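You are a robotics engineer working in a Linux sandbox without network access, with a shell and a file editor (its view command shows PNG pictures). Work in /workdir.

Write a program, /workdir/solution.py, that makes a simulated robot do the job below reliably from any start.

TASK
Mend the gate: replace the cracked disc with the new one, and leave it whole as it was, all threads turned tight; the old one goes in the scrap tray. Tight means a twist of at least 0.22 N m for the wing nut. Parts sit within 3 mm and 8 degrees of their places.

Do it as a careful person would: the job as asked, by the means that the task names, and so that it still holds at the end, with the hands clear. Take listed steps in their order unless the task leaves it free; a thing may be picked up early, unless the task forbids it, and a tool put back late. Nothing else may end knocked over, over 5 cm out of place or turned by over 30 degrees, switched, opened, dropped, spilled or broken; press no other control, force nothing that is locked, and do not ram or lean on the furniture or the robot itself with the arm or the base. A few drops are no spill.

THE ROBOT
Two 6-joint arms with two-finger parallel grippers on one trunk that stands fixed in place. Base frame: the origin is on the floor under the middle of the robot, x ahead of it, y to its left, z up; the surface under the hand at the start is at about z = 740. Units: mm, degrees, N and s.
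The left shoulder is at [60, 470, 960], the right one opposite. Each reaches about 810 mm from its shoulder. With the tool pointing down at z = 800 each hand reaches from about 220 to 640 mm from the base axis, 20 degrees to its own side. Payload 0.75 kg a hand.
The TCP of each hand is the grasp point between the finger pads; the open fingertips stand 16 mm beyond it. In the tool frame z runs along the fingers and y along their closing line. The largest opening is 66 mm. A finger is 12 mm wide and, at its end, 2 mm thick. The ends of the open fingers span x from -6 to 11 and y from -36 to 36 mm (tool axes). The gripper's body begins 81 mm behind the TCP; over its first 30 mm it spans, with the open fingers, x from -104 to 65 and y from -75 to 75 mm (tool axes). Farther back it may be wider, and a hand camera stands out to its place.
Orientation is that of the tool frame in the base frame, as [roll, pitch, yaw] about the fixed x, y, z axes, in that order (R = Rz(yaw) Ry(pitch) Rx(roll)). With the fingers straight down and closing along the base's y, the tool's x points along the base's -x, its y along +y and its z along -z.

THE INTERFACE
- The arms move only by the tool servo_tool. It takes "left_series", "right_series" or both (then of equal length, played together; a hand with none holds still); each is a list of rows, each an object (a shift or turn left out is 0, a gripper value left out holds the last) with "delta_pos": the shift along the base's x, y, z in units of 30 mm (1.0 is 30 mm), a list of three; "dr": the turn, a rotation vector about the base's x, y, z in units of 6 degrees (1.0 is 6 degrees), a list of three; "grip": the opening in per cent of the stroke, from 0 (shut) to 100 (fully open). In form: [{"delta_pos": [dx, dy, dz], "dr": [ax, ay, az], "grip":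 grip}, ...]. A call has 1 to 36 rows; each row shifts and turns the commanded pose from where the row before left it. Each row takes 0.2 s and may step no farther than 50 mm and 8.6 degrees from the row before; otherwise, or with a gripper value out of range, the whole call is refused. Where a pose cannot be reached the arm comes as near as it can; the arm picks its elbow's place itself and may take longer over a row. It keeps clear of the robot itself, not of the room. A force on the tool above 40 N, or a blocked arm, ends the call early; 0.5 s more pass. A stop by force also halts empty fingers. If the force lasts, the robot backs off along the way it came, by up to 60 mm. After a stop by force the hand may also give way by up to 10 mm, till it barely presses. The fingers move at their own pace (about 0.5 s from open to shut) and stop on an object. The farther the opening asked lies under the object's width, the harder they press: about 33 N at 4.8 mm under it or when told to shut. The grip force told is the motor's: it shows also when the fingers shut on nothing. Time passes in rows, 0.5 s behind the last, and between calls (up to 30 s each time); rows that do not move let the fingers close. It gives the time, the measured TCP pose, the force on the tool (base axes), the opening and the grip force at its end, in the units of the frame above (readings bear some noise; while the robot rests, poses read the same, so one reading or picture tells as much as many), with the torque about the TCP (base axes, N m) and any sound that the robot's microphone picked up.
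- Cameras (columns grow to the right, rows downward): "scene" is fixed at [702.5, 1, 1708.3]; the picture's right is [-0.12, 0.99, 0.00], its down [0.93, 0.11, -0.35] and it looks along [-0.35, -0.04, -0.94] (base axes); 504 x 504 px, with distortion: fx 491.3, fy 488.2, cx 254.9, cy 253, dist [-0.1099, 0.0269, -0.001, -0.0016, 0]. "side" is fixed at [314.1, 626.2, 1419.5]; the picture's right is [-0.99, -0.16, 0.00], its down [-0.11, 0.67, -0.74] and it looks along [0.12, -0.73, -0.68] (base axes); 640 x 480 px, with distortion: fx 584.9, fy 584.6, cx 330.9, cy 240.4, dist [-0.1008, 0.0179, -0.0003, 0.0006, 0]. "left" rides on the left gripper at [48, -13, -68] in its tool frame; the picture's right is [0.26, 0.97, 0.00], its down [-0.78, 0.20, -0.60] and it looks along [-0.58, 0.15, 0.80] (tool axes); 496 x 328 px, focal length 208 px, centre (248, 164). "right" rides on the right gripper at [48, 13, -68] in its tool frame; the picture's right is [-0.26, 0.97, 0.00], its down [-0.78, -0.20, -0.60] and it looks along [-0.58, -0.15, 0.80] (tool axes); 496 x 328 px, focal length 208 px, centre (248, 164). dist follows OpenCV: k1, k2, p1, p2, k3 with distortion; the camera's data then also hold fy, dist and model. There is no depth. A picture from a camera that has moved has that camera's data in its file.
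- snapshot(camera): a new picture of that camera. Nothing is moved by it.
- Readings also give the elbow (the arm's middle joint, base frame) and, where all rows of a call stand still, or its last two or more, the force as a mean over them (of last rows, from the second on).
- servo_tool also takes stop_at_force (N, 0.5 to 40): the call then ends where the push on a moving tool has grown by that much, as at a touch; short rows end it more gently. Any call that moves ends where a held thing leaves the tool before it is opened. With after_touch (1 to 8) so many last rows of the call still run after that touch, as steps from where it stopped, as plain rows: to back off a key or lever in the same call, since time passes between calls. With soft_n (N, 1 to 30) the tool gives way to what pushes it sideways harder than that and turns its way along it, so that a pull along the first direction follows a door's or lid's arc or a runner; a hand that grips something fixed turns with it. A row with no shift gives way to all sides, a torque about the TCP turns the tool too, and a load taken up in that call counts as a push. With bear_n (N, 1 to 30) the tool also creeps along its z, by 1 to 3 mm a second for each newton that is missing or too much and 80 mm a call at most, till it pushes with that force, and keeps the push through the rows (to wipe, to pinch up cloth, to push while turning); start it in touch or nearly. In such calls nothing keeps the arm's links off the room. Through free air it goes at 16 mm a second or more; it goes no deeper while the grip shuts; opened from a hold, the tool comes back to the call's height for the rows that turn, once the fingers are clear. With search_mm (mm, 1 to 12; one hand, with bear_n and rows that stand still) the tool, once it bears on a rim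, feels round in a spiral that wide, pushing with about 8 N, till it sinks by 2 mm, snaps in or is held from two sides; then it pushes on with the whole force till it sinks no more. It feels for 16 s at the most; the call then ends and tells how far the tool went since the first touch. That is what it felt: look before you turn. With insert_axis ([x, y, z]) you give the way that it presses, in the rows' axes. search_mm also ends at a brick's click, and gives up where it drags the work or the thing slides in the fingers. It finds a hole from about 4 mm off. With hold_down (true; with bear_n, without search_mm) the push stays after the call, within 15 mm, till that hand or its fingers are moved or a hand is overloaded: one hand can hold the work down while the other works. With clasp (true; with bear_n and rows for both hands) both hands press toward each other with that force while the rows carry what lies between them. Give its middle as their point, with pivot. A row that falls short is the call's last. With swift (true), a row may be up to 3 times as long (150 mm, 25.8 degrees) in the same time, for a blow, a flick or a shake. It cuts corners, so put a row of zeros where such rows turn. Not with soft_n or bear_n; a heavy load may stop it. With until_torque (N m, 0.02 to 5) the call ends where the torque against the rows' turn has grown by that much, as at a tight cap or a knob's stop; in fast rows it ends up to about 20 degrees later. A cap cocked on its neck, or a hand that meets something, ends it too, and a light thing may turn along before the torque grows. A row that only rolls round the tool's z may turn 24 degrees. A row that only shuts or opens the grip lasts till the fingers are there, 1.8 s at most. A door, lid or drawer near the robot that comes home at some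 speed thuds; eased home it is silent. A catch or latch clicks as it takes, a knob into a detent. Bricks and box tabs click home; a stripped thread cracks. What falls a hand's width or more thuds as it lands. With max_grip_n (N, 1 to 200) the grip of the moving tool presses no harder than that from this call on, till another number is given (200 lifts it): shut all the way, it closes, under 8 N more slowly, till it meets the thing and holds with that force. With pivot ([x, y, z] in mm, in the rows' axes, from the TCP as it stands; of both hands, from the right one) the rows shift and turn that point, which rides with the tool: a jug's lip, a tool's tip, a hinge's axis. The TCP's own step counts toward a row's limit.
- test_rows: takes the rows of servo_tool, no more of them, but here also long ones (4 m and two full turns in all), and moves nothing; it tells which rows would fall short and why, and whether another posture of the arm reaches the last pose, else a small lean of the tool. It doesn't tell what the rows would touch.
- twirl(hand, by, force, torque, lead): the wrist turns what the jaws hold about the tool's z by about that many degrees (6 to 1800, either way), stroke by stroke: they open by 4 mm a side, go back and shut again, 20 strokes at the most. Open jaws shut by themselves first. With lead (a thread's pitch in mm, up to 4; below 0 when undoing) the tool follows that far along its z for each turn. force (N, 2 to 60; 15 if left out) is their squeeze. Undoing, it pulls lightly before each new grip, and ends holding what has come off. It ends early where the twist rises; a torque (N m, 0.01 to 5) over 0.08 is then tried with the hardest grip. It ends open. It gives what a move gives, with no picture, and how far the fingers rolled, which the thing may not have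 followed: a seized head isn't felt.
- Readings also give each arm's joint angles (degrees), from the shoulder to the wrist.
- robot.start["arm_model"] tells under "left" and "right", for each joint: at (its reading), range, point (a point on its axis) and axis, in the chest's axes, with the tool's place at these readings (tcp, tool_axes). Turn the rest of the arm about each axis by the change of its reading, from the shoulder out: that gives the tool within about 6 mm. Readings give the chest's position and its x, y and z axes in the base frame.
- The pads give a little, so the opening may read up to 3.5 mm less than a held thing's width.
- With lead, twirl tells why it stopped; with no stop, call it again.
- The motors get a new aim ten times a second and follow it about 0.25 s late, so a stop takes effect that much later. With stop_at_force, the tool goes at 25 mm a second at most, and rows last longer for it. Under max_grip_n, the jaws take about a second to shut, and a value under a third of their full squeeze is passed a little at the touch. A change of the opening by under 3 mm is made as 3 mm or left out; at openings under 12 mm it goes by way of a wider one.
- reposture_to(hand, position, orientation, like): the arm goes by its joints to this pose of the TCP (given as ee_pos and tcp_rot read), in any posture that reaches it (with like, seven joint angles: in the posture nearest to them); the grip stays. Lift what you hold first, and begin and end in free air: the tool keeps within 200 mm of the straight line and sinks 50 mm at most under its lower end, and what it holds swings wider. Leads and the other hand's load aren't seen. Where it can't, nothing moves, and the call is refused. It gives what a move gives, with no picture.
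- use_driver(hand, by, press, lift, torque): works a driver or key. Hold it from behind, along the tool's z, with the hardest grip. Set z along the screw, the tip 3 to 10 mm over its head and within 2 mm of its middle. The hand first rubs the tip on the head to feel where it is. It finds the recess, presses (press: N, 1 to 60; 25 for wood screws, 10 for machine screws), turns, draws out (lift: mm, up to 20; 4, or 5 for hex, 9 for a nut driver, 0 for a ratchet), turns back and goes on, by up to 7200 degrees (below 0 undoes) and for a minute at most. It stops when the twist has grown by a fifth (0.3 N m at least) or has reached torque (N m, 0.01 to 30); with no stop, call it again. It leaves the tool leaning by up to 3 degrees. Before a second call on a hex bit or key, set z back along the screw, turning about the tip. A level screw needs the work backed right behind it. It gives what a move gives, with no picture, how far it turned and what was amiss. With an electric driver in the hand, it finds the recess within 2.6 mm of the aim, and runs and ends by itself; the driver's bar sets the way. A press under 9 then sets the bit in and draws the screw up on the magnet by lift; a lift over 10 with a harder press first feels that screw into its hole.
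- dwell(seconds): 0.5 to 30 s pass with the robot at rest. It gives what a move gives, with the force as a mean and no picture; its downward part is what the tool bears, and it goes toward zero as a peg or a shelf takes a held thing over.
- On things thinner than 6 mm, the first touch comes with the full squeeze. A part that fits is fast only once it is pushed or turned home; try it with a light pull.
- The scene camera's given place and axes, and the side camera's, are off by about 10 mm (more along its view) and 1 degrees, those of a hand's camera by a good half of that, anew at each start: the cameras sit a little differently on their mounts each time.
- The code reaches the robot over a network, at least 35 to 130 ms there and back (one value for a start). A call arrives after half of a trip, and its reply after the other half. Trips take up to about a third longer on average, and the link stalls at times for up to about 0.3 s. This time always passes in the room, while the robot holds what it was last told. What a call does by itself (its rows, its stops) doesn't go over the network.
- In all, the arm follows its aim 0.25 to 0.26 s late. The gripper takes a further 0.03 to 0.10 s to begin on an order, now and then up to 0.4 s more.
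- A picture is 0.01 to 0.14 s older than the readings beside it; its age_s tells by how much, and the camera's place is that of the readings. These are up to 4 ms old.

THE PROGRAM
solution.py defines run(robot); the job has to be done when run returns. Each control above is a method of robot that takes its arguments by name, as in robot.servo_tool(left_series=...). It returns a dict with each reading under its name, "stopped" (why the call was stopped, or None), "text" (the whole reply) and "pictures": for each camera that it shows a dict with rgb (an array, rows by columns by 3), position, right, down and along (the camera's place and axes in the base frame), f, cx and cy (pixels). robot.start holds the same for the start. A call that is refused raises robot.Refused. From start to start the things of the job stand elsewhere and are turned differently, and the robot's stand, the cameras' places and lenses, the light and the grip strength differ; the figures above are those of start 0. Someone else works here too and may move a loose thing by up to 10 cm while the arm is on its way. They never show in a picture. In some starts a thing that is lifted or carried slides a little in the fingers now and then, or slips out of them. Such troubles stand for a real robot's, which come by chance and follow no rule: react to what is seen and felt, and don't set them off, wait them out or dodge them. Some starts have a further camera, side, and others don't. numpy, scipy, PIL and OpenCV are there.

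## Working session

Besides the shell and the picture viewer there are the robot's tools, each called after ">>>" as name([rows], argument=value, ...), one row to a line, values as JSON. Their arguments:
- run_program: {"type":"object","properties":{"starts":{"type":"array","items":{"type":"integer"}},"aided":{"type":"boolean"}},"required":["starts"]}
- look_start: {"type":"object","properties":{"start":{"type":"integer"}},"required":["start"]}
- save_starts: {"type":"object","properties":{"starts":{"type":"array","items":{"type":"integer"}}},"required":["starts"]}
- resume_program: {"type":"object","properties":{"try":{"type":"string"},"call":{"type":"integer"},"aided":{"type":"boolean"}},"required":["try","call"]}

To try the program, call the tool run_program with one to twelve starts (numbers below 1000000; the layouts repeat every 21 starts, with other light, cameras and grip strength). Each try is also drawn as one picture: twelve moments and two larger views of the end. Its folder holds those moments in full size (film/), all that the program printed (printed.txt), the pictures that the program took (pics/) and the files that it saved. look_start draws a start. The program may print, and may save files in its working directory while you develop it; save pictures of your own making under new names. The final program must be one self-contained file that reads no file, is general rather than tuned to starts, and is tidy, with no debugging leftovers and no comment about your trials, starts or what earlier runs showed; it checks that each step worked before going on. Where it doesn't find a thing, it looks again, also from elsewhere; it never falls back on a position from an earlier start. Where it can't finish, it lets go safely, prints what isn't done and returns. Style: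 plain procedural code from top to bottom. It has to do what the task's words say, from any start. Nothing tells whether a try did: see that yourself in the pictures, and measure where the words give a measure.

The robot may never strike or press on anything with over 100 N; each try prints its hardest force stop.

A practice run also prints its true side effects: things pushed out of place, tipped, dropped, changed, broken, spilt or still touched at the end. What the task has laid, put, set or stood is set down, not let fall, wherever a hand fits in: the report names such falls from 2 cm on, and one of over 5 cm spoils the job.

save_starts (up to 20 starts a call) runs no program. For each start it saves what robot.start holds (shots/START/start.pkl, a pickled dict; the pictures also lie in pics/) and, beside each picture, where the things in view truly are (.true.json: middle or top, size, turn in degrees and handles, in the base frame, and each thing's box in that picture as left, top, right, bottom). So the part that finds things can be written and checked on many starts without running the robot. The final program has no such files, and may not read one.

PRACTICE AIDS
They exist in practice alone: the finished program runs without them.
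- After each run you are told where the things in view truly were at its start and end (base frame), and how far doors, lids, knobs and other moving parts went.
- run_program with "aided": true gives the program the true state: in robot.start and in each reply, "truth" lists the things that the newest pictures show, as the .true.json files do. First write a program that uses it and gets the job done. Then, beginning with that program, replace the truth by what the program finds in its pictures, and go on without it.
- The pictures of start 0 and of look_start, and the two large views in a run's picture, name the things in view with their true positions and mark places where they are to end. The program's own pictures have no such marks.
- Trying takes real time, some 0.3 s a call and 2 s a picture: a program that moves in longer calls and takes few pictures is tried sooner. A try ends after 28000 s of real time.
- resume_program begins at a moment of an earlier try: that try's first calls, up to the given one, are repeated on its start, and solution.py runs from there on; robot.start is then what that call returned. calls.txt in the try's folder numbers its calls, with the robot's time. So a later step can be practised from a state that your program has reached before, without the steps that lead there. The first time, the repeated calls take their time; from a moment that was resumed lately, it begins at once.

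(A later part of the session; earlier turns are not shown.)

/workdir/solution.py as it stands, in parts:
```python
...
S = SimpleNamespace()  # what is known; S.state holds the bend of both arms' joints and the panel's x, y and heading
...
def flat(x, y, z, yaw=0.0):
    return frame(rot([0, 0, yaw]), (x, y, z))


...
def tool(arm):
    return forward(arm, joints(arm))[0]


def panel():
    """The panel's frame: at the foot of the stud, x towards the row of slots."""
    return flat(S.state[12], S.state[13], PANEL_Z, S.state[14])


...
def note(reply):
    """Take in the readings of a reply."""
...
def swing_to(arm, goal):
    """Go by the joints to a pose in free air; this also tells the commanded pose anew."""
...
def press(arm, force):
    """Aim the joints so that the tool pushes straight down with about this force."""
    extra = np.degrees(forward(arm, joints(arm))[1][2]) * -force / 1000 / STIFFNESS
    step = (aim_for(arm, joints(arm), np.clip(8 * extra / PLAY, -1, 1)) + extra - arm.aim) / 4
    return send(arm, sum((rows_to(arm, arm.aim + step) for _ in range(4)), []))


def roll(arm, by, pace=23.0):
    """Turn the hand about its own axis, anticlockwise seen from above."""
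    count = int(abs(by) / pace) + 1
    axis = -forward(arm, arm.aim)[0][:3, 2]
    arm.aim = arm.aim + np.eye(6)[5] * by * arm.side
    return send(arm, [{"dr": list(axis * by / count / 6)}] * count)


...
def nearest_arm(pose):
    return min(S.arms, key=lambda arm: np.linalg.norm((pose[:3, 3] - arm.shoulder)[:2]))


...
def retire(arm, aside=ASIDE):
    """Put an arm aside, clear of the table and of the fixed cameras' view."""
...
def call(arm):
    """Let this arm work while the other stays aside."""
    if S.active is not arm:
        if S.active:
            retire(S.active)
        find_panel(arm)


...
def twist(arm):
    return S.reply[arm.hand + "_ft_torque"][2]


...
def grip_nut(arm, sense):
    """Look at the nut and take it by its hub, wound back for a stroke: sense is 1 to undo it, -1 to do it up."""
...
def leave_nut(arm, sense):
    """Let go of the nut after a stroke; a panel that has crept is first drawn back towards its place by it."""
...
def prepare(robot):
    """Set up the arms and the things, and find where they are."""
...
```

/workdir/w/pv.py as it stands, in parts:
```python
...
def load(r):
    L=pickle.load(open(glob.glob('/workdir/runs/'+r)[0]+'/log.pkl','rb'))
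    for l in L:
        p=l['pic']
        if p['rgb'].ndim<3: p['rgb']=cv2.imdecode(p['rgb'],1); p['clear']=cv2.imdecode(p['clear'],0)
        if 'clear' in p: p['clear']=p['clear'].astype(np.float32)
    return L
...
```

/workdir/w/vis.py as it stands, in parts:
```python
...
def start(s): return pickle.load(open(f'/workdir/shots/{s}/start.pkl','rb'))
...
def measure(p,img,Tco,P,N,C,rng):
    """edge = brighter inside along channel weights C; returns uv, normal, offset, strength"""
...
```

```bash
cd /workdir; sed -n 1,41p solution.py; sed -n 1366,1601p solution.py; ls w | head -100; cat mk.sh
```

```text
"""Replace the cracked entrance disc on the hive panel. Lengths are in mm, angles in degrees."""
from types import SimpleNamespace

import cv2
import numpy as np
from scipy.spatial.transform import Rotation

HANDS = ("left", "right")
JOINTS = [0, 1, 3, 4, 5, 6]
SHOULDER = np.eye(6)[1]
SAG = np.array([0.0, -1.46, -0.35, 0.0, 0.0, 0.0])  # of each joint, the shoulder's at 500 mm reach
PLAY = np.array([0.12, 1.2, 0.48, 0.13, 0.24, 0.15])  # half the dead band, likewise
STIFFNESS = np.array([1.5, 3.0, 2.5, 0.3, 0.6, 0.3])  # N m per degree
RANGE = np.array([[-170, -100, 15, -170, -100, -168], [170, 65.8, 175, 170, 120, 168]])  # that each joint is kept in
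TABLE_Z = 740.0
PANEL_Z = 757.0
STUD_TOP = 29.0  # above the panel
TIP = np.array([0.0, 0.0, 16.0])  # the end of the fingers, in the tool's frame
WRIST = np.array([0.0, 0.0, -200.0])
FINGER = ([(-1.4, -0.2, 16), (6.1, -0.2, 16), (8.3, 2, 16), (17, 20.5, -27), (17, 150, -27), (-40, 150, -60),
           (-29, 4, -60), (-12, -0.2, -14)],  # two outlines that cover a shut finger for the hand's camera
          [(-12, -0.2, -14), (20, 4.5, -39), (22.5, 4.5, -44), (21.5, 4.5, -48), (16, 4.5, -54), (-29, 4, -60)])
TIGHT = 0.33  # N m over the running twist, at which the nut is left
LEAST_QUALITY = 0.7  # the support by a picture's edges below which a shape does not count as seen
SURE_QUALITY = 1.05  # and above which no second look is needed
ASIDE = 480.0  # how far to its side an idle hand waits
CELL = 4.0
MAP = np.dstack(np.meshgrid(np.arange(60, 900, CELL), np.arange(-700, 660, CELL), indexing="ij"))
S = SimpleNamespace()  # what is known; S.state holds the bend of both arms' joints and the panel's x, y and heading


class Trouble(Exception):
    """A step that could not be done."""


class Slipped(Exception):
    """The held part has left the fingers."""


# ---------------------------------------------------------------- frames



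# ---------------------------------------------------------------- the wing nut's thread

def wrist_roll(arm):
    return wrap(heading(tool(arm)) - home(arm, panel()))


def twist(arm):
    return S.reply[arm.hand + "_ft_torque"][2]


def over_stud(arm, height, turn):
    return upright(*carry(panel(), (0, 0, height)), home(arm, panel()) + turn) @ frame(place=-TIP)


def grip_nut(arm, sense):
    """Look at the nut and take it by its hub, wound back for a stroke: sense is 1 to undo it, -1 to do it up."""
    nut = S.nut
    for attempt, view in enumerate((-90, -50, -130, -90, -10, 40, -90)):
        if np.hypot(*carry(on_panel(tool(arm)), TIP)[:2]) > 6 or arm.gap < 40:
            travel(arm, over_stud(arm, 56, view), 46)
        else:
            lift(arm, max(on_panel(nut.pose)[2, 3] + 8 - carry(on_panel(tool(arm)), TIP)[2], 3))
            roll(arm, view - wrist_roll(arm))
        picture, least = watch_panel(arm), LEAST_QUALITY - 0.03 * attempt
        if not picture or not (spot(arm, nut, picture, 2, 35, 2) or spot(arm, nut, picture, 2, 90, 5, least)):
            continue
        height = np.clip(on_panel(nut.pose)[2, 3] + 0.5, 19, nut.seat)
        nut.pose = panel() @ flat(0, 0, height, heading(on_panel(nut.pose)))
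        turn = wrap(heading(nut.pose) - home(arm, panel()) + 62 * sense, 180) - 50 * sense
        tip = carry(on_panel(tool(arm)), TIP)
        if tip[2] > height + 20 or np.hypot(*tip[:2]) > 4:
            settle(arm, over_stud(arm, min(tip[2], height + 22), view), within=1.5, level=4.0)
            watch(arm)
        roll(arm, turn - wrist_roll(arm))
        settle(arm, over_stud(arm, height + 3.3, turn), within=1.5)
        grip(arm, 0)
        if 10 < arm.gap < 15:
            return
        grip(arm, 46)
    raise Trouble("the fingers get no hold on the wing nut")


def leave_nut(arm, sense):
    """Let go of the nut after a stroke; a panel that has crept is first drawn back towards its place by it."""
    relax(arm, 0)
    height, start, creep = on_panel(S.nut.pose)[2, 3] + 0.5 * sense, tool(arm), panel()[:2, 3] - S.origin
    if 9 < np.linalg.norm(creep) < 55 and height < 23.5:
        back = -creep * min(1, 14 / np.linalg.norm(creep))
        settle(arm, flat(*back, 0) @ start, within=3.0, level=3.0, tries=3)
        relax(arm, 0)
        shift_panel(S.state + np.r_[np.zeros(12), (carry(tool(arm), TIP) - carry(start, TIP))[:2], 0])
    grip(arm, 46)
    S.nut.pose = panel() @ flat(0, 0, height, heading(on_panel(tool(arm))) - 20 * sense)


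def ease_out(arm):
    """Begin a stroke in small steps. A nut that has only just caught the end of its thread meets a stop
    on its way out, and comes free after a short turn inwards."""
    free = 0
    for _ in range(18):
        roll(arm, 13)
        free += 1
        if twist(arm) < -0.22:
            roll(arm, -44)
            free = 0
        if free == 5:
            return
    relax(arm, 0)
    grip(arm, 46)
    raise Trouble("the wing nut jams in its thread")


def undo_nut(arm):
    """Turn the nut anticlockwise out of its thread, bearing on it so that the panel stays put.

    The last half turn leaves its wings along the panel."""
    strokes = 2 + round(2 * max(S.nut.seat - on_panel(S.nut.pose)[2, 3], 0))
    for stroke in range(strokes):
        grip_nut(arm, 1)
        tight = stroke < 2 and strokes > 8
        press(arm, 9 if tight else 3)
        if tight:
            roll(arm, 60, 8)
        elif stroke >= strokes - 3:
            ease_out(arm)
        along = min(wrap(heading(panel()) - home(arm, panel()) - 110, 180) + 110, 155)
        roll(arm, max((90 if stroke < strokes - 1 else along) - wrist_roll(arm), 0))
        leave_nut(arm, 1)
    S.nut.bound = False


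def do_up_nut(arm):
    """Run the nut down and turn it on until the twist is well over what is asked."""
    running, firm, S.nut.bound = [], 0, True
    for _ in range(26):
        grip_nut(arm, -1)
        near, last = on_panel(S.nut.pose)[2, 3] < 20.5, 0.0
        press(arm, 10 if firm else 5 if near else 3)
        while wrist_roll(arm) > (-150 if firm else -82) and firm < 14:
            roll(arm, -8 if firm else -15 if near else -30, 16)
            load = twist(arm) - (np.median(running) if len(running) > 4 else 0.1)
            if firm and min(load, last) > TIGHT:
                leave_nut(arm, -1)
                return
            if firm:
                firm += 1
            elif load > 0.15 and on_panel(S.nut.pose)[2, 3] < 22:
                press(arm, 10)
                firm = 1
            else:
                running.append(twist(arm))
            last = load
        leave_nut(arm, -1)
        if firm >= 14:
            break
    raise Trouble("the wing nut does not tighten")


def gate_is_whole(arm):
    """Look whether the nut is down and the disc is still in its place."""
    for attempt, view in enumerate((-90, -45, -130, 0, 50, -90)):
        travel(arm, over_stud(arm, 56, view), 46)
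        picture, least = watch_panel(arm), LEAST_QUALITY - 0.04 * attempt
        if picture and spot(arm, S.nut, picture, 2, 90, 5, least) and spot(arm, S.new_disc, picture, 2, 30):
            if seated(S.new_disc) and on_panel(S.nut.pose)[2, 3] < 21.5:
                return True
    return False


# ---------------------------------------------------------------- the job

def seat_goals(part):
    return (panel() @ flat(0, 0, part.seat, 38 * (part is S.nut)))[None]


def put_aside(part):
    """Take a part off the stud and lay it down within reach."""
    for _ in range(8):
        if not on_stud(part):
            return
        if part is S.nut and part.bound:
            call(nearest_arm(panel()))
            undo_nut(S.active)
        make_trip(part, seat_goals(part), part.grasps[:3])
    raise Trouble("the " + part.name + " does not come off the stud")


def scrap(part):
    """Lay a part in the tray."""
    for _ in range(14):
        if np.abs((inv(S.tray.pose) @ part.pose)[:2, 3]).max() < 23:
            return
        make_trip(part, tray_goals(), [grasp for grasp in part.grasps if abs(grasp.lean) < 30], lay_in_tray)
    raise Trouble("the " + part.name + " does not get into the tray")


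def put_on(part):
    """Put a part on the stud."""
    for _ in range(14):
        if seated(part):
            return
        make_trip(part, seat_goals(part), part.grasps[:3], thread_on)
    raise Trouble("the " + part.name + " does not get onto the stud")


def prepare(robot):
    """Set up the arms and the things, and find where they are."""
    S.robot, S.active, S.parts, S.origin, S.pulls = robot, None, [], None, 0
    S.arms = [make_arm(hand, robot.start) for hand in HANDS]
    S.state, S.doubt = np.zeros(15), np.zeros((15, 15))
    for arm in S.arms:
        spread = inv(forward(arm, arm.angles)[1]) * [3, 3, 2, 2.2, 2.2, 2.5]
        S.doubt[arm.span, arm.span] = spread @ spread.T
        arm.mount = find_mount(arm, robot.start["pictures"][arm.hand])
    S.nut = make_thing("wing nut", nut_shape(), 180, (0, 0, 2), 14, 25)
    S.spacer = make_thing("spacer", spacer_shape(), 0, (0, 0, 5), 18, 3)
    S.old_disc = make_thing("cracked disc", disc_shape(), 360, (28, 0, 6), 11)
    S.new_disc = make_thing("new disc", disc_shape(), 360, (28, 0, 6), 11)
    S.tray = make_thing("scrap tray", tray_shape(), 90)
    survey([S.new_disc, S.tray])
    S.old_disc.pose, S.spacer.pose, S.nut.pose = (raised(panel(), height) for height in (0, 3, 19))
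    S.parts = [S.nut, S.spacer, S.old_disc, S.new_disc]
    for part in S.parts:
        part.grasps = [make_grasp(part, way, lean) for way in ((180, 0, 90, 270) if part.period == 360 else (180,))
                       for lean in (0, 12, -12, 24, -24, 34, -34, 43, -43)]


def mend(todo):
    """Do the steps, striking each off the list; a gate that is not right at the end is taken apart once more."""
    for _ in range(2):
        put_aside(S.nut)
        put_aside(S.spacer)
        scrap(S.old_disc)
        todo.discard("the cracked disc is not in the tray")
        put_on(S.new_disc)
        todo.discard("the new disc is not fitted")
        put_on(S.spacer)
        put_on(S.nut)
        call(nearest_arm(panel()))
        do_up_nut(S.active)
        if gate_is_whole(S.active):
            todo.clear()
            return
    raise Trouble("the parts do not sit as they should")


def withdraw(arm):
    """Set down whatever the hand still holds, if need be right where it is, and put the arm aside."""
    try:
        if arm.part:
            park(arm)
    except Trouble:
        place = carried(arm)[:3, 3]
        set_down(arm, flat(*place[:2], relief(arm.part)[cells(place)], heading(carried(arm))))
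    except Slipped:
        arm.part = None
    if arm.gap < 20:
        grip(arm, 34)
    retire(arm)


def run(robot):
    todo = {"the cracked disc is not in the tray", "the new disc is not fitted", "the gate is not closed and tight"}
    try:
        prepare(robot)
        mend(todo)
    except (Trouble, robot.Refused) as trouble:
        print("Stopped:", trouble)
    for arm in S.arms:
        try:
            withdraw(arm)
        except (Trouble, Slipped, robot.Refused):
            todo.add("the " + arm.hand + " hand is not put aside")
    print("Not done: " + "; ".join(sorted(todo)) if todo else "The gate is mended.")
a1.py
a2.py
a3.py
a4.py
a5.py
a6.py
a7.py
a8.py
b1.py
b2.py
b3.py
b4.py
b5.py
c1.py
c2.py
c3.py
c4.py
d1.py
d2.py
d3.py
d4.py
e1.py
e31.py
e32.py
e33.py
e34.py
e35.py
e36.py
e37.py
e38.py
ed.py
expo.py
f1.py
final_v1.py
final_v2.py
fing.py
fing2.py
g1.py
g2.py
g3.py
g4.py
g5.py
g6.py
g7.py
g8.py
g9.py
h1.py
h2.py
h3.py
h4.py
i1.py
i2.py
i3.py
i4.py
i5.py
i6.py
i7.py
i8.py
i9.py
j1.py
j2.py
j3.py
j4.py
k1.py
k2.py
k3.py
k4.py
k5.py
kin.py
l2.py
l3.py
list.py
m.png
m2.png
mounts.pkl
nuts.pkl
nutx.npy
p.sh
prog.py
pv.py
q1.py
q1_0.txt
q1_1.txt
res3.pkl
res4.pkl
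shots.py
sum.py
t.sh
t1.py
t2.py
views.pkl
views2.pkl
vis.py
#!/bin/bash
cd /workdir; cat src/[0-9]*.py src/x_common.py src/$1.py > solution.py
```

```bash
cd /workdir; ls -t src; grep -l -i "break" src/x*.py; for f in $(grep -l -i "break.\?away" src/x*.py); do echo "== $f"; cat $f; done; echo; cat src/x_common.py | head -80
```

```text
20_vision.py
35_survey.py
x15.py
x_common.py
10_base.py
40_steps.py
50_job.py
x14.py
x13.py
38_plan.py
30_parts.py
x12.py
x11.py
x10.py
x9.py
x6.py
x8.py
x7.py
x5.py
x4.py
x3.py
x2.py
x1.py
src/x1.py
src/x10.py
src/x13.py
src/x15.py
src/x5.py
src/x7.py
src/x9.py
== src/x13.py


def breakaway(arm):
    grip_nut(arm, 1)
    press(arm, 10)
    out=[]
    for _ in range(16):
        roll(arm, 4); out.append(-_twist(arm))
    leave_nut(arm, 1)
    print('breakaway',f1(10*np.array(out)))
_undo=undo_nut
def undo_nut(arm):
    if not hasattr(S,'once'): S.once=1; breakaway(arm); S.nut.pose=raised(panel(),19)
    _undo(arm)
_whole=gate_is_whole
def gate_is_whole(arm):
    ok=_whole(arm); breakaway(arm); return ok



import sys, pickle, functools, traceback
np.set_printoptions(precision=2,suppress=True,linewidth=200,sign=' ',floatmode='fixed')
LOG=[]; TRACE=open('trace.txt','w'); S.T={}; NCALL=[0]
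LINES=[]
def say(*a): print(*a,file=TRACE,flush=True); LINES.append(' '.join(map(str,a)))
def truths(r): return {t['name']:t for t in r.get('truth',[])}
def f1(v): return '['+' '.join('%.1f'%x for x in v)+']'
def pz(P): return f1(np.r_[P[:3,3],heading(P),np.degrees(np.arccos(min(1,abs(P[2,2]))))])
def extra(r):
    return ' '.join(l for l in r['text'].split('\n') if not l.startswith(('left_','right_','chest','time_s')) and 'allow' not in l and 'stops so far' not in l and l.strip())[:200]
def tell(tag,arm):
    r=S.reply; h=arm.hand
    say('%4.0f #%d %-9s'%(r['time_s'],NCALL[0],tag),h[0],f1(carry(inv(panel())@tool(arm),TIP)),'tilt',f1(np.degrees(tool(arm)[:2,2])),'yaw %.0f'%heading(inv(panel())@tool(arm)),'gap',arm.gap,'Fz',r[h+'_wrist_force'][2],'Tz',r[h+'_ft_torque'][2],
        ('part '+pz(on_panel(carried(arm)))) if arm.part else '')
DEPTH=[0]
def traced(name):
    fn=globals()[name]
    @functools.wraps(fn)
    def w(arm,*a,**k):
        DEPTH[0]+=1
        try: out=fn(arm,*a,**k)
        finally: DEPTH[0]-=1
        if DEPTH[0]==0: tell(name+('!' if out is False else ''),arm)
        return out
    globals()[name]=w
for n in ('swing_to','travel','glide','settle','press','roll','grip','lift'): traced(n)
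def headed(name):
    fn=globals()[name]
    def w(*a,**k):
        say('==',name,*[getattr(x,'hand',None) or getattr(x,'name','') for x in a if isinstance(x,SimpleNamespace)])
        try: out=fn(*a,**k)
        except Slipped: say('==!! SLIP in',name); raise
        if out is False: say('==!',name,'False')
        return out
    globals()[name]=w
for n in ('survey','find_panel','search','take','draw_off','set_down','thread_on','make_trip','undo_nut','ease_out','do_up_nut','lay_in_tray','park','line_up','slide_down','gate_is_whole','put_aside','scrap','put_on','draw_nearer'): headed(n)
S.fit=None; S.quality=0; S.info=None; S.qs=[0,0]
_fit_edges=fit_edges
def fit_edges(*a,**k):
    out=_fit_edges(*a,**k); S.fit=out[1:]; return out
_fit_shape=fit_shape
def fit_shape(*a,**k):
    out=_fit_shape(*a,**k); S.qs.append(out[1]); return out
_twist=twist
def twist(arm):
    S.loads=getattr(S,'loads',[])+[(S.reply['time_s'],_twist(arm))]; return _twist(arm)
_note=note
def note(r):
    if r.get('stopped') or extra(r): say('   >>> ',r.get('stopped'),'|',extra(r))
    return _note(r)
_plan=plan
def plan(part,*a):
    t=_plan(part,*a)
    if t is None: say('   plan None'); return t
    say('   plan',t.arm.hand,'way %.0f lean %d cost %.1f'%(heading(t.grasp.pose),t.grasp.lean,t.cost),pz(on_panel(t.start)),'->',pz(on_panel(t.end)),t.final); return t
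def look(arm):
    r=S.robot.snapshot(camera=arm.hand); picture=dict(r['pictures'][arm.hand]); picture["clear"]=clear_view(arm,picture,arm.gap)
    S.T=truths(r)
    LOG.append(dict(tag='',pic=dict(picture,clear=picture['clear'].astype(np.uint8),rgb=cv2.imencode('.png',picture['rgb'])[1]),cam=camera(arm),tool=tool(arm),panel=panel(),truth=S.T,hand=arm.hand,gap=arm.gap,mount=arm.mount,held=arm.held.copy() if arm.part else None,part=arm.part.name if arm.part else None,poses={t.name:t.pose for t in S.parts+[S.tray]}))
    LOG[-1]['pic']['clear']=cv2.imencode('.png',LOG[-1]['pic']['clear'])[1]
    return picture
def tr(n):
    T=S.T
    if n not in T: return ''
    t=T[n]
    if 'nuc end panel' in T and n!='nuc end panel':
        p=T['nuc end panel']; c=carry(inv(flat(*p['centre'][:2],757,p['yaw'])@flat(-81,0,0)),[*t['centre'][:2],t['foot_top_z'][0]])
        return 'T %.0f %.0f %.0f y%d t%d'%(*c,wrap(t['yaw']-p['yaw']),t['tilt'])
    return 'TW %d %d %d y%d t%d'%(*t['centre'][:2],t['foot_top_z'][0],t['yaw'],t['tilt'])
_watch=watch
def watch(arm,*a):
    p=_watch(arm,*a); LOG[-1].update(cam=camera(arm),tool=tool(arm),panel=panel())
    say('       watch',len(LOG)-1,'+' if p['sighted'] else 'NO',S.fit,f1(np.r_[carry(panel(),(81,0,0))[:2],S.state[14]]),tr('nuc end panel'),*(('q%.2f/%.2f'%tuple(S.qs[-2:]),'at',pz(on_panel(carried(arm))),tr(arm.part.name)) if arm.part else ()))
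    return p
_spot=spot
def spot(arm,part,picture,*a,**k):
    n=len(S.qs); ok=_spot(arm,part,picture,*a,**k); say('       spot',part.name,'q%.2f'%max(S.qs[n:]),'' if ok else 'FAIL',pz(on_panel(part.pose) if 'nuc end panel' in S.T else part.pose),tr(part.name)); return ok
_scan=scan
```

```bash
cd /workdir; sed -n 144,232p solution.py; sed -n 463,490p solution.py; sed -n 795,824p solution.py; sed -n 982,1030p solution.py; for s in 600020 600021 600023; do tail -2 runs/053_start$s/calls.txt; done; grep -l "resume\|arm_model" src/x*.py
```

```text
def read_pose(reply, hand):
    turn = Rotation.from_euler("xyz", reply[hand + "_tcp_rot"], degrees=True).as_matrix()
    return frame(turn, reply[hand + "_ee_pos"])


def make_arm(hand, start):
    model = start["arm_model"][hand]
    axes = np.array(model["axis"], float)[JOINTS]
    arm = SimpleNamespace(
        hand=hand,
        side=1 if hand == "left" else -1,
        chest=frame(place=start["chest position"]),
        axes=axes / np.linalg.norm(axes, axis=1)[:, None],
        points=np.array(model["point"], float)[JOINTS],
        at=np.array(model["at"], float)[JOINTS],
        tool=frame(Rotation.from_matrix(np.transpose(model["tool_axes"])).as_matrix(), model["tcp"]),
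        gap=start[hand + "_finger_gap"],
        part=None,
    )
    down = arm.axes[5] * np.sign(arm.axes[5] @ arm.tool[:3, 2])
    arm.tool[:3, :3] = rot(np.degrees(np.cross(arm.tool[:3, 2], down))) @ arm.tool[:3, :3]
    arm.tool[:3, 3] = arm.points[5] + down * (down @ (arm.tool[:3, 3] - arm.points[5]))
    arm.shoulder = carry(arm.chest, arm.points[1])
    arm.angles = solve(arm, read_pose(start, hand), arm.at, bounded=False)
    arm.aim = arm.angles.copy()
    arm.span = slice(0, 6) if hand == "left" else slice(6, 12)
    return arm


def bend(arm):
    """By how much the joints truly stand off their readings."""
    return S.state[arm.span]


def joints(arm):
    return arm.angles + bend(arm)


def tool(arm):
    return forward(arm, joints(arm))[0]


def panel():
    """The panel's frame: at the foot of the stud, x towards the row of slots."""
    return flat(S.state[12], S.state[13], PANEL_Z, S.state[14])


def on_panel(pose):
    return inv(panel()) @ pose


# ---------------------------------------------------------------- motion

def note(reply):
    """Take in the readings of a reply."""
    S.reply = reply
    for arm in S.arms:
        angles = np.array(reply[arm.hand + "_joint angles"])[JOINTS]
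        arm.angles = solve(arm, read_pose(reply, arm.hand), angles, bounded=False)
        arm.gap = reply[arm.hand + "_finger_gap"]
    return reply


def send(arm, rows, gap=None):
    """Play rows, the fingers going to a new opening meanwhile; False if the rows were cut short."""
    if gap is not None:
        rows[0]["grip"] = gap / 0.66
    for first in range(0, len(rows), 36):
        reply = note(S.robot.servo_tool(**{arm.hand + "_series": rows[first:first + 36]}))
        stopped = reply["stopped"] or "out of reach" in reply["text"]
        if stopped:
            swing_to(arm, tool(arm))
        if arm.part and arm.gap < arm.width / 2:
            raise Slipped
        if stopped:
            return False
    return True


def rows_to(arm, aim):
    """Rows that take the commanded pose to these joint angles."""
    row = offset(forward(arm, arm.aim)[0], forward(arm, aim)[0])
    parts = int(max(np.linalg.norm(row[:3]) / 48, np.linalg.norm(row[3:]) / 8.4)) + 1
    arm.aim = aim
    return [{"delta_pos": list(row[:3] / 30 / parts), "dr": list(row[3:] / 6 / parts)} for _ in range(parts)]




def find_mount(arm, picture):
    """Where the hand's camera truly sits, from the outline of the fingers in its picture."""
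    side = 1 if arm.hand == "left" else -1
    right, along = np.array([0.2555 * side, 0.9668, 0]), np.array([-0.5768, 0.1526 * side, 0.8025])
    drawn = frame(Rotation.from_matrix(np.c_[right, np.cross(along, right), along]).as_matrix(),
                  (47.6, -12.6 * side, -67.9))
    grey = picture["rgb"].mean(2)
    outline, clear = finger_outline(arm.gap), np.ones(grey.shape, np.float32)
    shades = np.log(np.clip(grey, 15, 90))
    pose = hunt_edges(picture, shades, clear, inv(drawn), outline, (4.5, 4.5, 4.5, 0), 0.5, 0.33)
    pose[:3, :3] = inv(drawn)[:3, :3]
    pose = hunt_edges(picture, shades, clear, pose, outline, (1.5, 1.5, 1.5, 0), 0.0, 0.33)
    return inv(fit_edges(picture, np.minimum(grey, 130), clear, pose, outline, [5, 5, 5, 0.4, 0.4, 0.4],
                         (3, 2, 2, 2, 2), 4.0)[0])


def look(arm):
    """A new picture of the hand's camera."""
    picture = dict(S.robot.snapshot(camera=arm.hand)["pictures"][arm.hand])
    picture["clear"] = clear_view(arm, picture, arm.gap)
    return picture


def camera(arm):
    return tool(arm) @ arm.mount



def survey(wanted):
    """Find the panel and the wanted things with the fixed cameras, moving the arms if they hide one."""
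    board, poses = None, [None] * len(wanted)
    views = [(aside, name) for aside in (ASIDE, 140, 310) for name in ("scene", "side")
             if name in S.robot.start["pictures"]]
    for aside, name in views:
        for arm in S.arms:
            retire(arm, aside)
        picture = dict(S.robot.snapshot(camera=name)["pictures"][name])
        picture["clear"] = np.ones(picture["rgb"].shape[:2], np.float32)
        if board is None:
            board, view = map_panel(picture), picture
        poses = [map_thing(picture, thing) if pose is None else pose for thing, pose in zip(wanted, poses)]
        if board is not None and all(pose is not None for pose in poses):
            break
    else:
        raise Trouble("the fixed cameras do not show " + ", ".join(["the panel"] + [thing.name for thing in wanted]))
    for arm in S.arms:
        retire(arm)
    shift_panel(np.r_[S.state[:12], board[:2, 3], heading(board)])
    S.doubt[12:], S.doubt[:, 12:] = 0, 0
    S.doubt[12:, 12:] = np.diag([20.0, 20.0, 2.0]) ** 2
    S.board, S.bare, S.skew, S.surveyed = panel(), map_bare(view, board), np.eye(4), wanted
    for thing, pose in zip(wanted, poses):
        thing.pose = pose


# ---------------------------------------------------------------- room and reach


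def retire(arm, aside=ASIDE):
    """Put an arm aside, clear of the table and of the fixed cameras' view."""
    if tool(arm)[2, 3] < 880:
        travel(arm, viewpoint(arm, np.r_[tool(arm)[:2, 3], PANEL_Z], 125,
                              wrap(heading(tool(arm)) - home(arm, tool(arm))) / 2))
    rest = upright(330, aside * arm.side, 1000, 180)
    if np.linalg.norm(tool(arm)[:3, 3] - rest[:3, 3]) > 60:
        swing_to(arm, rest)
    if S.active is arm:
        S.active = None


# ---------------------------------------------------------------- finding things again

def find_panel(arm):
    """Measure the panel from above and then from near by, and set the survey's map right by it."""
    for turn in (0, -50, 50, None, 0, -50):
        if turn is None:
            survey([])
            continue
        go = swing_to if tool(arm)[2, 3] > 950 else travel
        go(arm, viewpoint(arm, carry(panel(), (81, 0, 0)), 140, turn))
        S.active = arm
        if not watch(arm, (20, 20, 45))["sighted"]:
            continue
        travel(arm, viewpoint(arm, carry(panel(), (70, 0, 0)), 80, -70), None if arm.part else 30)
        if watch(arm, (0, 5, 15))["sighted"]:
            break
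    else:
        raise Trouble("the hand's camera does not show the panel")
    if S.origin is None:
        S.origin = panel()[:2, 3]
    if S.board is not None:
        S.skew, S.board = panel() @ inv(S.board), None
        for thing in S.surveyed:
            thing.pose = S.skew @ thing.pose


def call(arm):
    """Let this arm work while the other stays aside."""
    if S.active is not arm:
        if S.active:
            retire(S.active)
        find_panel(arm)


def scan(arm, thing, picture):
661 717.0 s servo_tool
662 719.0 s reposture_to
654 737.0 s servo_tool
655 739.0 s reposture_to
687 755.0 s servo_tool
688 756.8 s reposture_to
```

>>> save_starts(starts=[600020,600021,600023])

```text
shots/600020: start.pkl, pics/000_scene.true.json, pics/000_right.true.json, pics/000_left.true.json, pics/000_side.true.json
shots/600021: start.pkl, pics/000_scene.true.json, pics/000_right.true.json, pics/000_left.true.json, pics/000_side.true.json
shots/600023: start.pkl, pics/000_scene.true.json, pics/000_right.true.json, pics/000_left.true.json, pics/000_side.true.json
```

```bash
cd /workdir; sed -n 256,326p solution.py; python3 - <<'E'
import pickle
ms=[pickle.load(open(f'shots/{s}/start.pkl','rb')) for s in (600020,600021,600023)]
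for m in ms: print(m['chest position'], m['arm_model']['right']['at'], m['arm_model']['right']['tcp'])
open('w/models.txt','w').write(repr(ms[0]['arm_model']))
E
cat > w/measure_tail.py <<'E'


class Resumed:
    def __init__(self, robot):
        self._r = robot
        self.start = dict(robot.start)
        print("keys", [k for k in self.start if k in ("arm_model", "chest position", "pictures")])
        self.start.update({k: v for k, v in robot.dwell(seconds=0.5).items() if k != "pictures"})
        self.start.setdefault("arm_model", MODEL)
        self.start["pictures"] = {n: robot.snapshot(camera=n)["pictures"][n] for n in ("scene", "left", "right")}

    def __getattr__(self, name):
        return getattr(self._r, name)


_survey = survey


def survey(wanted):
    if not hasattr(S, "once"):
        S.once = 1
        note(S.robot.dwell(seconds=0.5))
        for arm in S.arms:
            swing_to(arm, tool(arm))
    _survey([])
    S.tray.pose = flat(400, -600, 744)
    S.new_disc.pose = panel()


def run(robot):
    prepare(Resumed(robot))
    S.parts = [S.nut, S.spacer, S.new_disc]
    call(nearest_arm(panel()))
    arm = S.active
    S.nut.bound = True
    grip_nut(arm, 1)
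    press(arm, 10)
    out = [-twist(arm)]
    for _ in range(30):
        roll(arm, 4)
        out.append(-twist(arm))
    leave_nut(arm, 1)
    print("twist against undoing, each 4 degrees:", " ".join("%.2f" % v for v in out))
    retire(arm)
E
(cat w/final_v2.py; echo; echo -n "MODEL = "; cat w/models.txt; echo; cat w/measure_tail.py) > w/measure.py; python3 -c "import ast;ast.parse(open('w/measure.py').read())"; grep -n "def shift_panel" -A8 solution.py
```

```text
def relax(arm, leads=(1, 0, 1, 1, 1, 1)):
    """Aim the shoulder at the middle of its dead band, where it does not creep; the others keep so much lead."""
    send(arm, rows_to(arm, aim_for(arm, joints(arm), np.clip(lead_now(arm), -1, 1) * leads)))


def swing_to(arm, goal):
    """Go by the joints to a pose in free air; this also tells the commanded pose anew."""
    aim = aim_for(arm, posture(arm, goal), 0)
    pose = forward(arm, aim)[0]
    note(S.robot.reposture_to(hand=arm.hand, position=list(pose[:3, 3]), like=list(np.insert(aim, 2, 0.0)),
                              orientation=list(Rotation.from_matrix(pose[:3, :3]).as_euler("xyz", degrees=True))))
    arm.aim = aim


def glide(arm, goal, point=TIP, pace=4.0, level=0.0, tilt=2.0, insist=1.0):
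    """Take a point of the tool along a straight line to where the goal has it.

    The stiff shoulder is spared where that leaves the tool within tilt; a height within level is let be."""
    start, mark = tool(arm), frame(place=point)
    shift, turn = np.split(offset(start @ mark, goal @ mark), 2)
    count = int(max(np.linalg.norm(shift) / pace, np.linalg.norm(turn) / 8)) + 1
    marks = [frame(rot(share * turn) @ start[:3, :3], carry(start, point) + share * shift)
             for share in np.arange(1, count + 1) / count]
    for kept in ((1, 2), (1,), ())[int(abs(shift[2]) >= level):]:
        postures = [joints(arm)]
        for pose in marks:
            postures.append(solve(arm, pose @ inv(mark), postures[-1], point, kept))
            miss = offset(forward(arm, postures[-1])[0] @ mark, pose)
            if kept and (np.linalg.norm(miss[:2]) > 0.5 or np.linalg.norm(miss[3:]) > tilt):
                break
        else:
            break
    drive(arm, postures[1:] + postures[-1:] * (not kept), insist=insist)
    if not kept:
        relax(arm)


def settle(arm, goal, point=TIP, within=0.7, level=2.0, tries=12):
    """Glide until the point is at its place: sideways within so many mm, in height within level."""
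    for attempt in range(tries):
        miss = carry(goal, point) - carry(tool(arm), point)
        ease = 1 + attempt / tries
        if np.hypot(*miss[:2]) < within * ease and abs(miss[2]) < level * ease:
            return True
        glide(arm, goal, point, level=level, insist=2.0 if attempt else 1.0)
    return False


def press(arm, force):
    """Aim the joints so that the tool pushes straight down with about this force."""
    extra = np.degrees(forward(arm, joints(arm))[1][2]) * -force / 1000 / STIFFNESS
    step = (aim_for(arm, joints(arm), np.clip(8 * extra / PLAY, -1, 1)) + extra - arm.aim) / 4
    return send(arm, sum((rows_to(arm, arm.aim + step) for _ in range(4)), []))


def roll(arm, by, pace=23.0):
    """Turn the hand about its own axis, anticlockwise seen from above."""
    count = int(abs(by) / pace) + 1
    axis = -forward(arm, arm.aim)[0][:3, 2]
    arm.aim = arm.aim + np.eye(6)[5] * by * arm.side
    return send(arm, [{"dr": list(axis * by / count / 6)}] * count)


def grip(arm, gap):
    """Set the opening. The panel may be pushed about a little by whatever the fingers do."""
    S.doubt[12:, 12:] += np.diag([2.0, 2.0, 1.5]) ** 2
    send(arm, [{}], gap)


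[-0.1, -0.1, 960.0] [35.52, 16.57, 0.0, 83.4, -0.07, 80.79, 35.42] [414.6, -217.2, 18.9]
[0.0, 0.0, 960.0] [27.83, 5.01, 0.0, 93.55, 0.11, 82.17, 27.71] [395.6, -292.4, 49.3]
[0.1, 0.0, 960.0] [40.48, 6.91, 0.0, 82.71, -0.01, 91.09, 40.36] [358.8, -215.1, 92.9]
492:def shift_panel(state):
493-    """Take on a new state; what lies on the panel goes with it."""
494-    stood = panel()
495-    S.state = state
496-    for part in S.parts:
497-        if part.pose[2, 3] > PANEL_Z - 6:
498-            part.pose = panel() @ inv(stood) @ part.pose
499-
500-
```

```bash
cd /workdir; cp w/measure.py solution.py; md5sum solution.py w/final_v2.py
```

```text
09487daf98becc35da6aa8a5b3e68763  solution.py
85d26799422e2f660fc81915d82f8212  w/final_v2.py
```

>>> resume_program(try="053_start600020", call=662, aided=false)

```text
start 600020: the program ran to its end; ended at 772 s after 60 calls; force stops 0; side effects: none; picture: runs/055_start600020/film.png
truly, at the start (base frame, mm): nuc end panel middle [337.0, -76.0, 763.0], turned -100.0 degrees; new disc middle [535.0, 66.0, 749.0], turned -5.0 degrees; spacer middle [351.0, 3.0, 768.0], turned -100.0 degrees; wing nut middle [351.0, 3.0, 786.0], turned -100.0 degrees; cracked disc middle [351.0, 3.0, 766.0], turned -100.0 degrees; scrap top [375.0, -395.0, 744.0], turned -90.0 degrees; scrap tray middle [375.0, -395.0, 755.0], turned -90.0 degrees; entrance gate leaflet middle [744.0, -170.0, 873.0], turned -94.0 degrees
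truly, at the end (base frame, mm): nuc end panel middle [338.0, -92.0, 763.0], turned -99.0 degrees; new disc middle [351.0, -12.0, 766.0], turned -100.0 degrees; spacer middle [351.0, -12.0, 768.0], turned -137.0 degrees; wing nut middle [351.0, -12.0, 786.0], turned -22.0 degrees; cracked disc middle [377.0, -395.0, 753.0], turned -90.0 degrees; scrap top [375.0, -395.0, 744.0], turned -90.0 degrees; scrap tray middle [375.0, -395.0, 755.0], turned -90.0 degrees; honey section middle [358.0, -769.0, 794.0], turned -91.0 degrees; honey section middle [270.0, -765.0, 794.0], turned -88.0 degrees; honey section middle [446.0, -765.0, 794.0], turned -89.0 degrees; honey section middle [534.0, -769.0, 794.0], turned -92.0 degrees
keys ['chest position', 'pictures', 'arm_model']
twist against undoing, each 4 degrees: 0.01 -0.03 0.03 0.24 0.48 0.37 0.46 0.37 0.35 0.36 0.28 0.25 0.22 0.19 0.17 0.14 0.17 0.12 0.12 0.08 0.10 0.10 0.10 0.13 0.07 0.08 0.09 0.08 0.12 0.14 0.09
```

>>> resume_program(try="053_start600021", call=655, aided=false)

```text
start 600021: the program ran to its end; ended at 791 s after 60 calls; force stops 0; side effects: none; picture: runs/056_start600021/film.png
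truly, at the start (base frame, mm): nuc end panel middle [483.0, -158.0, 763.0], turned -88.0 degrees; new disc middle [533.0, 101.0, 749.0], turned 146.0 degrees; spacer middle [481.0, -77.0, 768.0], turned -88.0 degrees; wing nut middle [481.0, -77.0, 786.0], turned -88.0 degrees; cracked disc middle [481.0, -77.0, 766.0], turned -88.0 degrees; scrap top [525.0, -395.0, 744.0], turned -90.0 degrees; scrap tray middle [525.0, -395.0, 755.0], turned -90.0 degrees; entrance gate leaflet middle [762.0, -168.0, 873.0], turned -78.0 degrees
truly, at the end (base frame, mm): nuc end panel middle [472.0, -163.0, 763.0], turned -88.0 degrees; new disc middle [470.0, -82.0, 766.0], turned -88.0 degrees; spacer middle [469.0, -83.0, 768.0], turned -71.0 degrees; wing nut middle [470.0, -82.0, 786.0], turned 25.0 degrees; cracked disc middle [525.0, -394.0, 753.0], turned -76.0 degrees; scrap top [525.0, -395.0, 744.0], turned -90.0 degrees; scrap tray middle [525.0, -395.0, 755.0], turned -90.0 degrees; honey section middle [420.0, -765.0, 794.0], turned -88.0 degrees; honey section middle [508.0, -769.0, 794.0], turned -91.0 degrees; honey section middle [596.0, -765.0, 794.0], turned -89.0 degrees
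keys ['chest position', 'pictures', 'arm_model']
twist against undoing, each 4 degrees: -0.10 -0.11 -0.03 0.09 0.15 0.27 0.37 0.29 0.35 0.27 0.22 0.19 0.12 0.14 0.04 0.11 0.09 -0.01 0.03 0.01 0.06 0.06 0.02 -0.01 0.07 0.05 0.05 0.09 0.05 -0.00 0.08
```

>>> resume_program(try="053_start600023", call=688, aided=false)

```text
start 600023: the program ran to its end; ended at 812 s after 62 calls; force stops 0; side effects: none; picture: runs/057_start600023/film.png
truly, at the start (base frame, mm): nuc end panel middle [372.0, -118.0, 763.0], turned -95.0 degrees; new disc middle [571.0, 71.0, 749.0], turned 44.0 degrees; spacer middle [379.0, -37.0, 768.0], turned -95.0 degrees; wing nut middle [379.0, -37.0, 786.0], turned -95.0 degrees; cracked disc middle [379.0, -37.0, 766.0], turned -95.0 degrees; scrap top [425.0, -345.0, 744.0], turned -90.0 degrees; scrap tray middle [425.0, -345.0, 755.0], turned -90.0 degrees
truly, at the end (base frame, mm): nuc end panel middle [380.0, -134.0, 763.0], turned -91.0 degrees; new disc middle [383.0, -53.0, 766.0], turned -92.0 degrees; spacer middle [382.0, -54.0, 768.0], turned -113.0 degrees; wing nut middle [382.0, -53.0, 786.0], turned -171.0 degrees; cracked disc middle [425.0, -345.0, 753.0], turned -73.0 degrees; scrap top [425.0, -345.0, 744.0], turned -90.0 degrees; scrap tray middle [425.0, -345.0, 755.0], turned -90.0 degrees; honey section middle [320.0, -715.0, 794.0], turned -88.0 degrees; honey section middle [408.0, -719.0, 794.0], turned -91.0 degrees; honey section middle [496.0, -715.0, 794.0], turned -89.0 degrees; honey section middle [584.0, -719.0, 794.0], turned -92.0 degrees
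keys ['chest position', 'pictures', 'arm_model']
twist against undoing, each 4 degrees: -0.01 -0.06 -0.04 0.16 0.33 0.39 0.41 0.34 0.31 0.35 0.31 0.26 0.25 0.24 0.23 0.12 0.15 0.12 0.11 0.09 0.09 0.15 0.07 0.12 0.02 0.03 0.07 0.08 0.04 0.07 0.10
```

```bash
cd /workdir; cp w/final_v2.py solution.py; md5sum solution.py runs/053_start600023/solution.py; grep -n "open(\|pickle\|truth" solution.py; cat runs/053_start6000{12..23}/printed.txt | sort | uniq -c
```

```text
85d26799422e2f660fc81915d82f8212  solution.py
85d26799422e2f660fc81915d82f8212  runs/053_start600023/solution.py
     12 The gate is mended.
```

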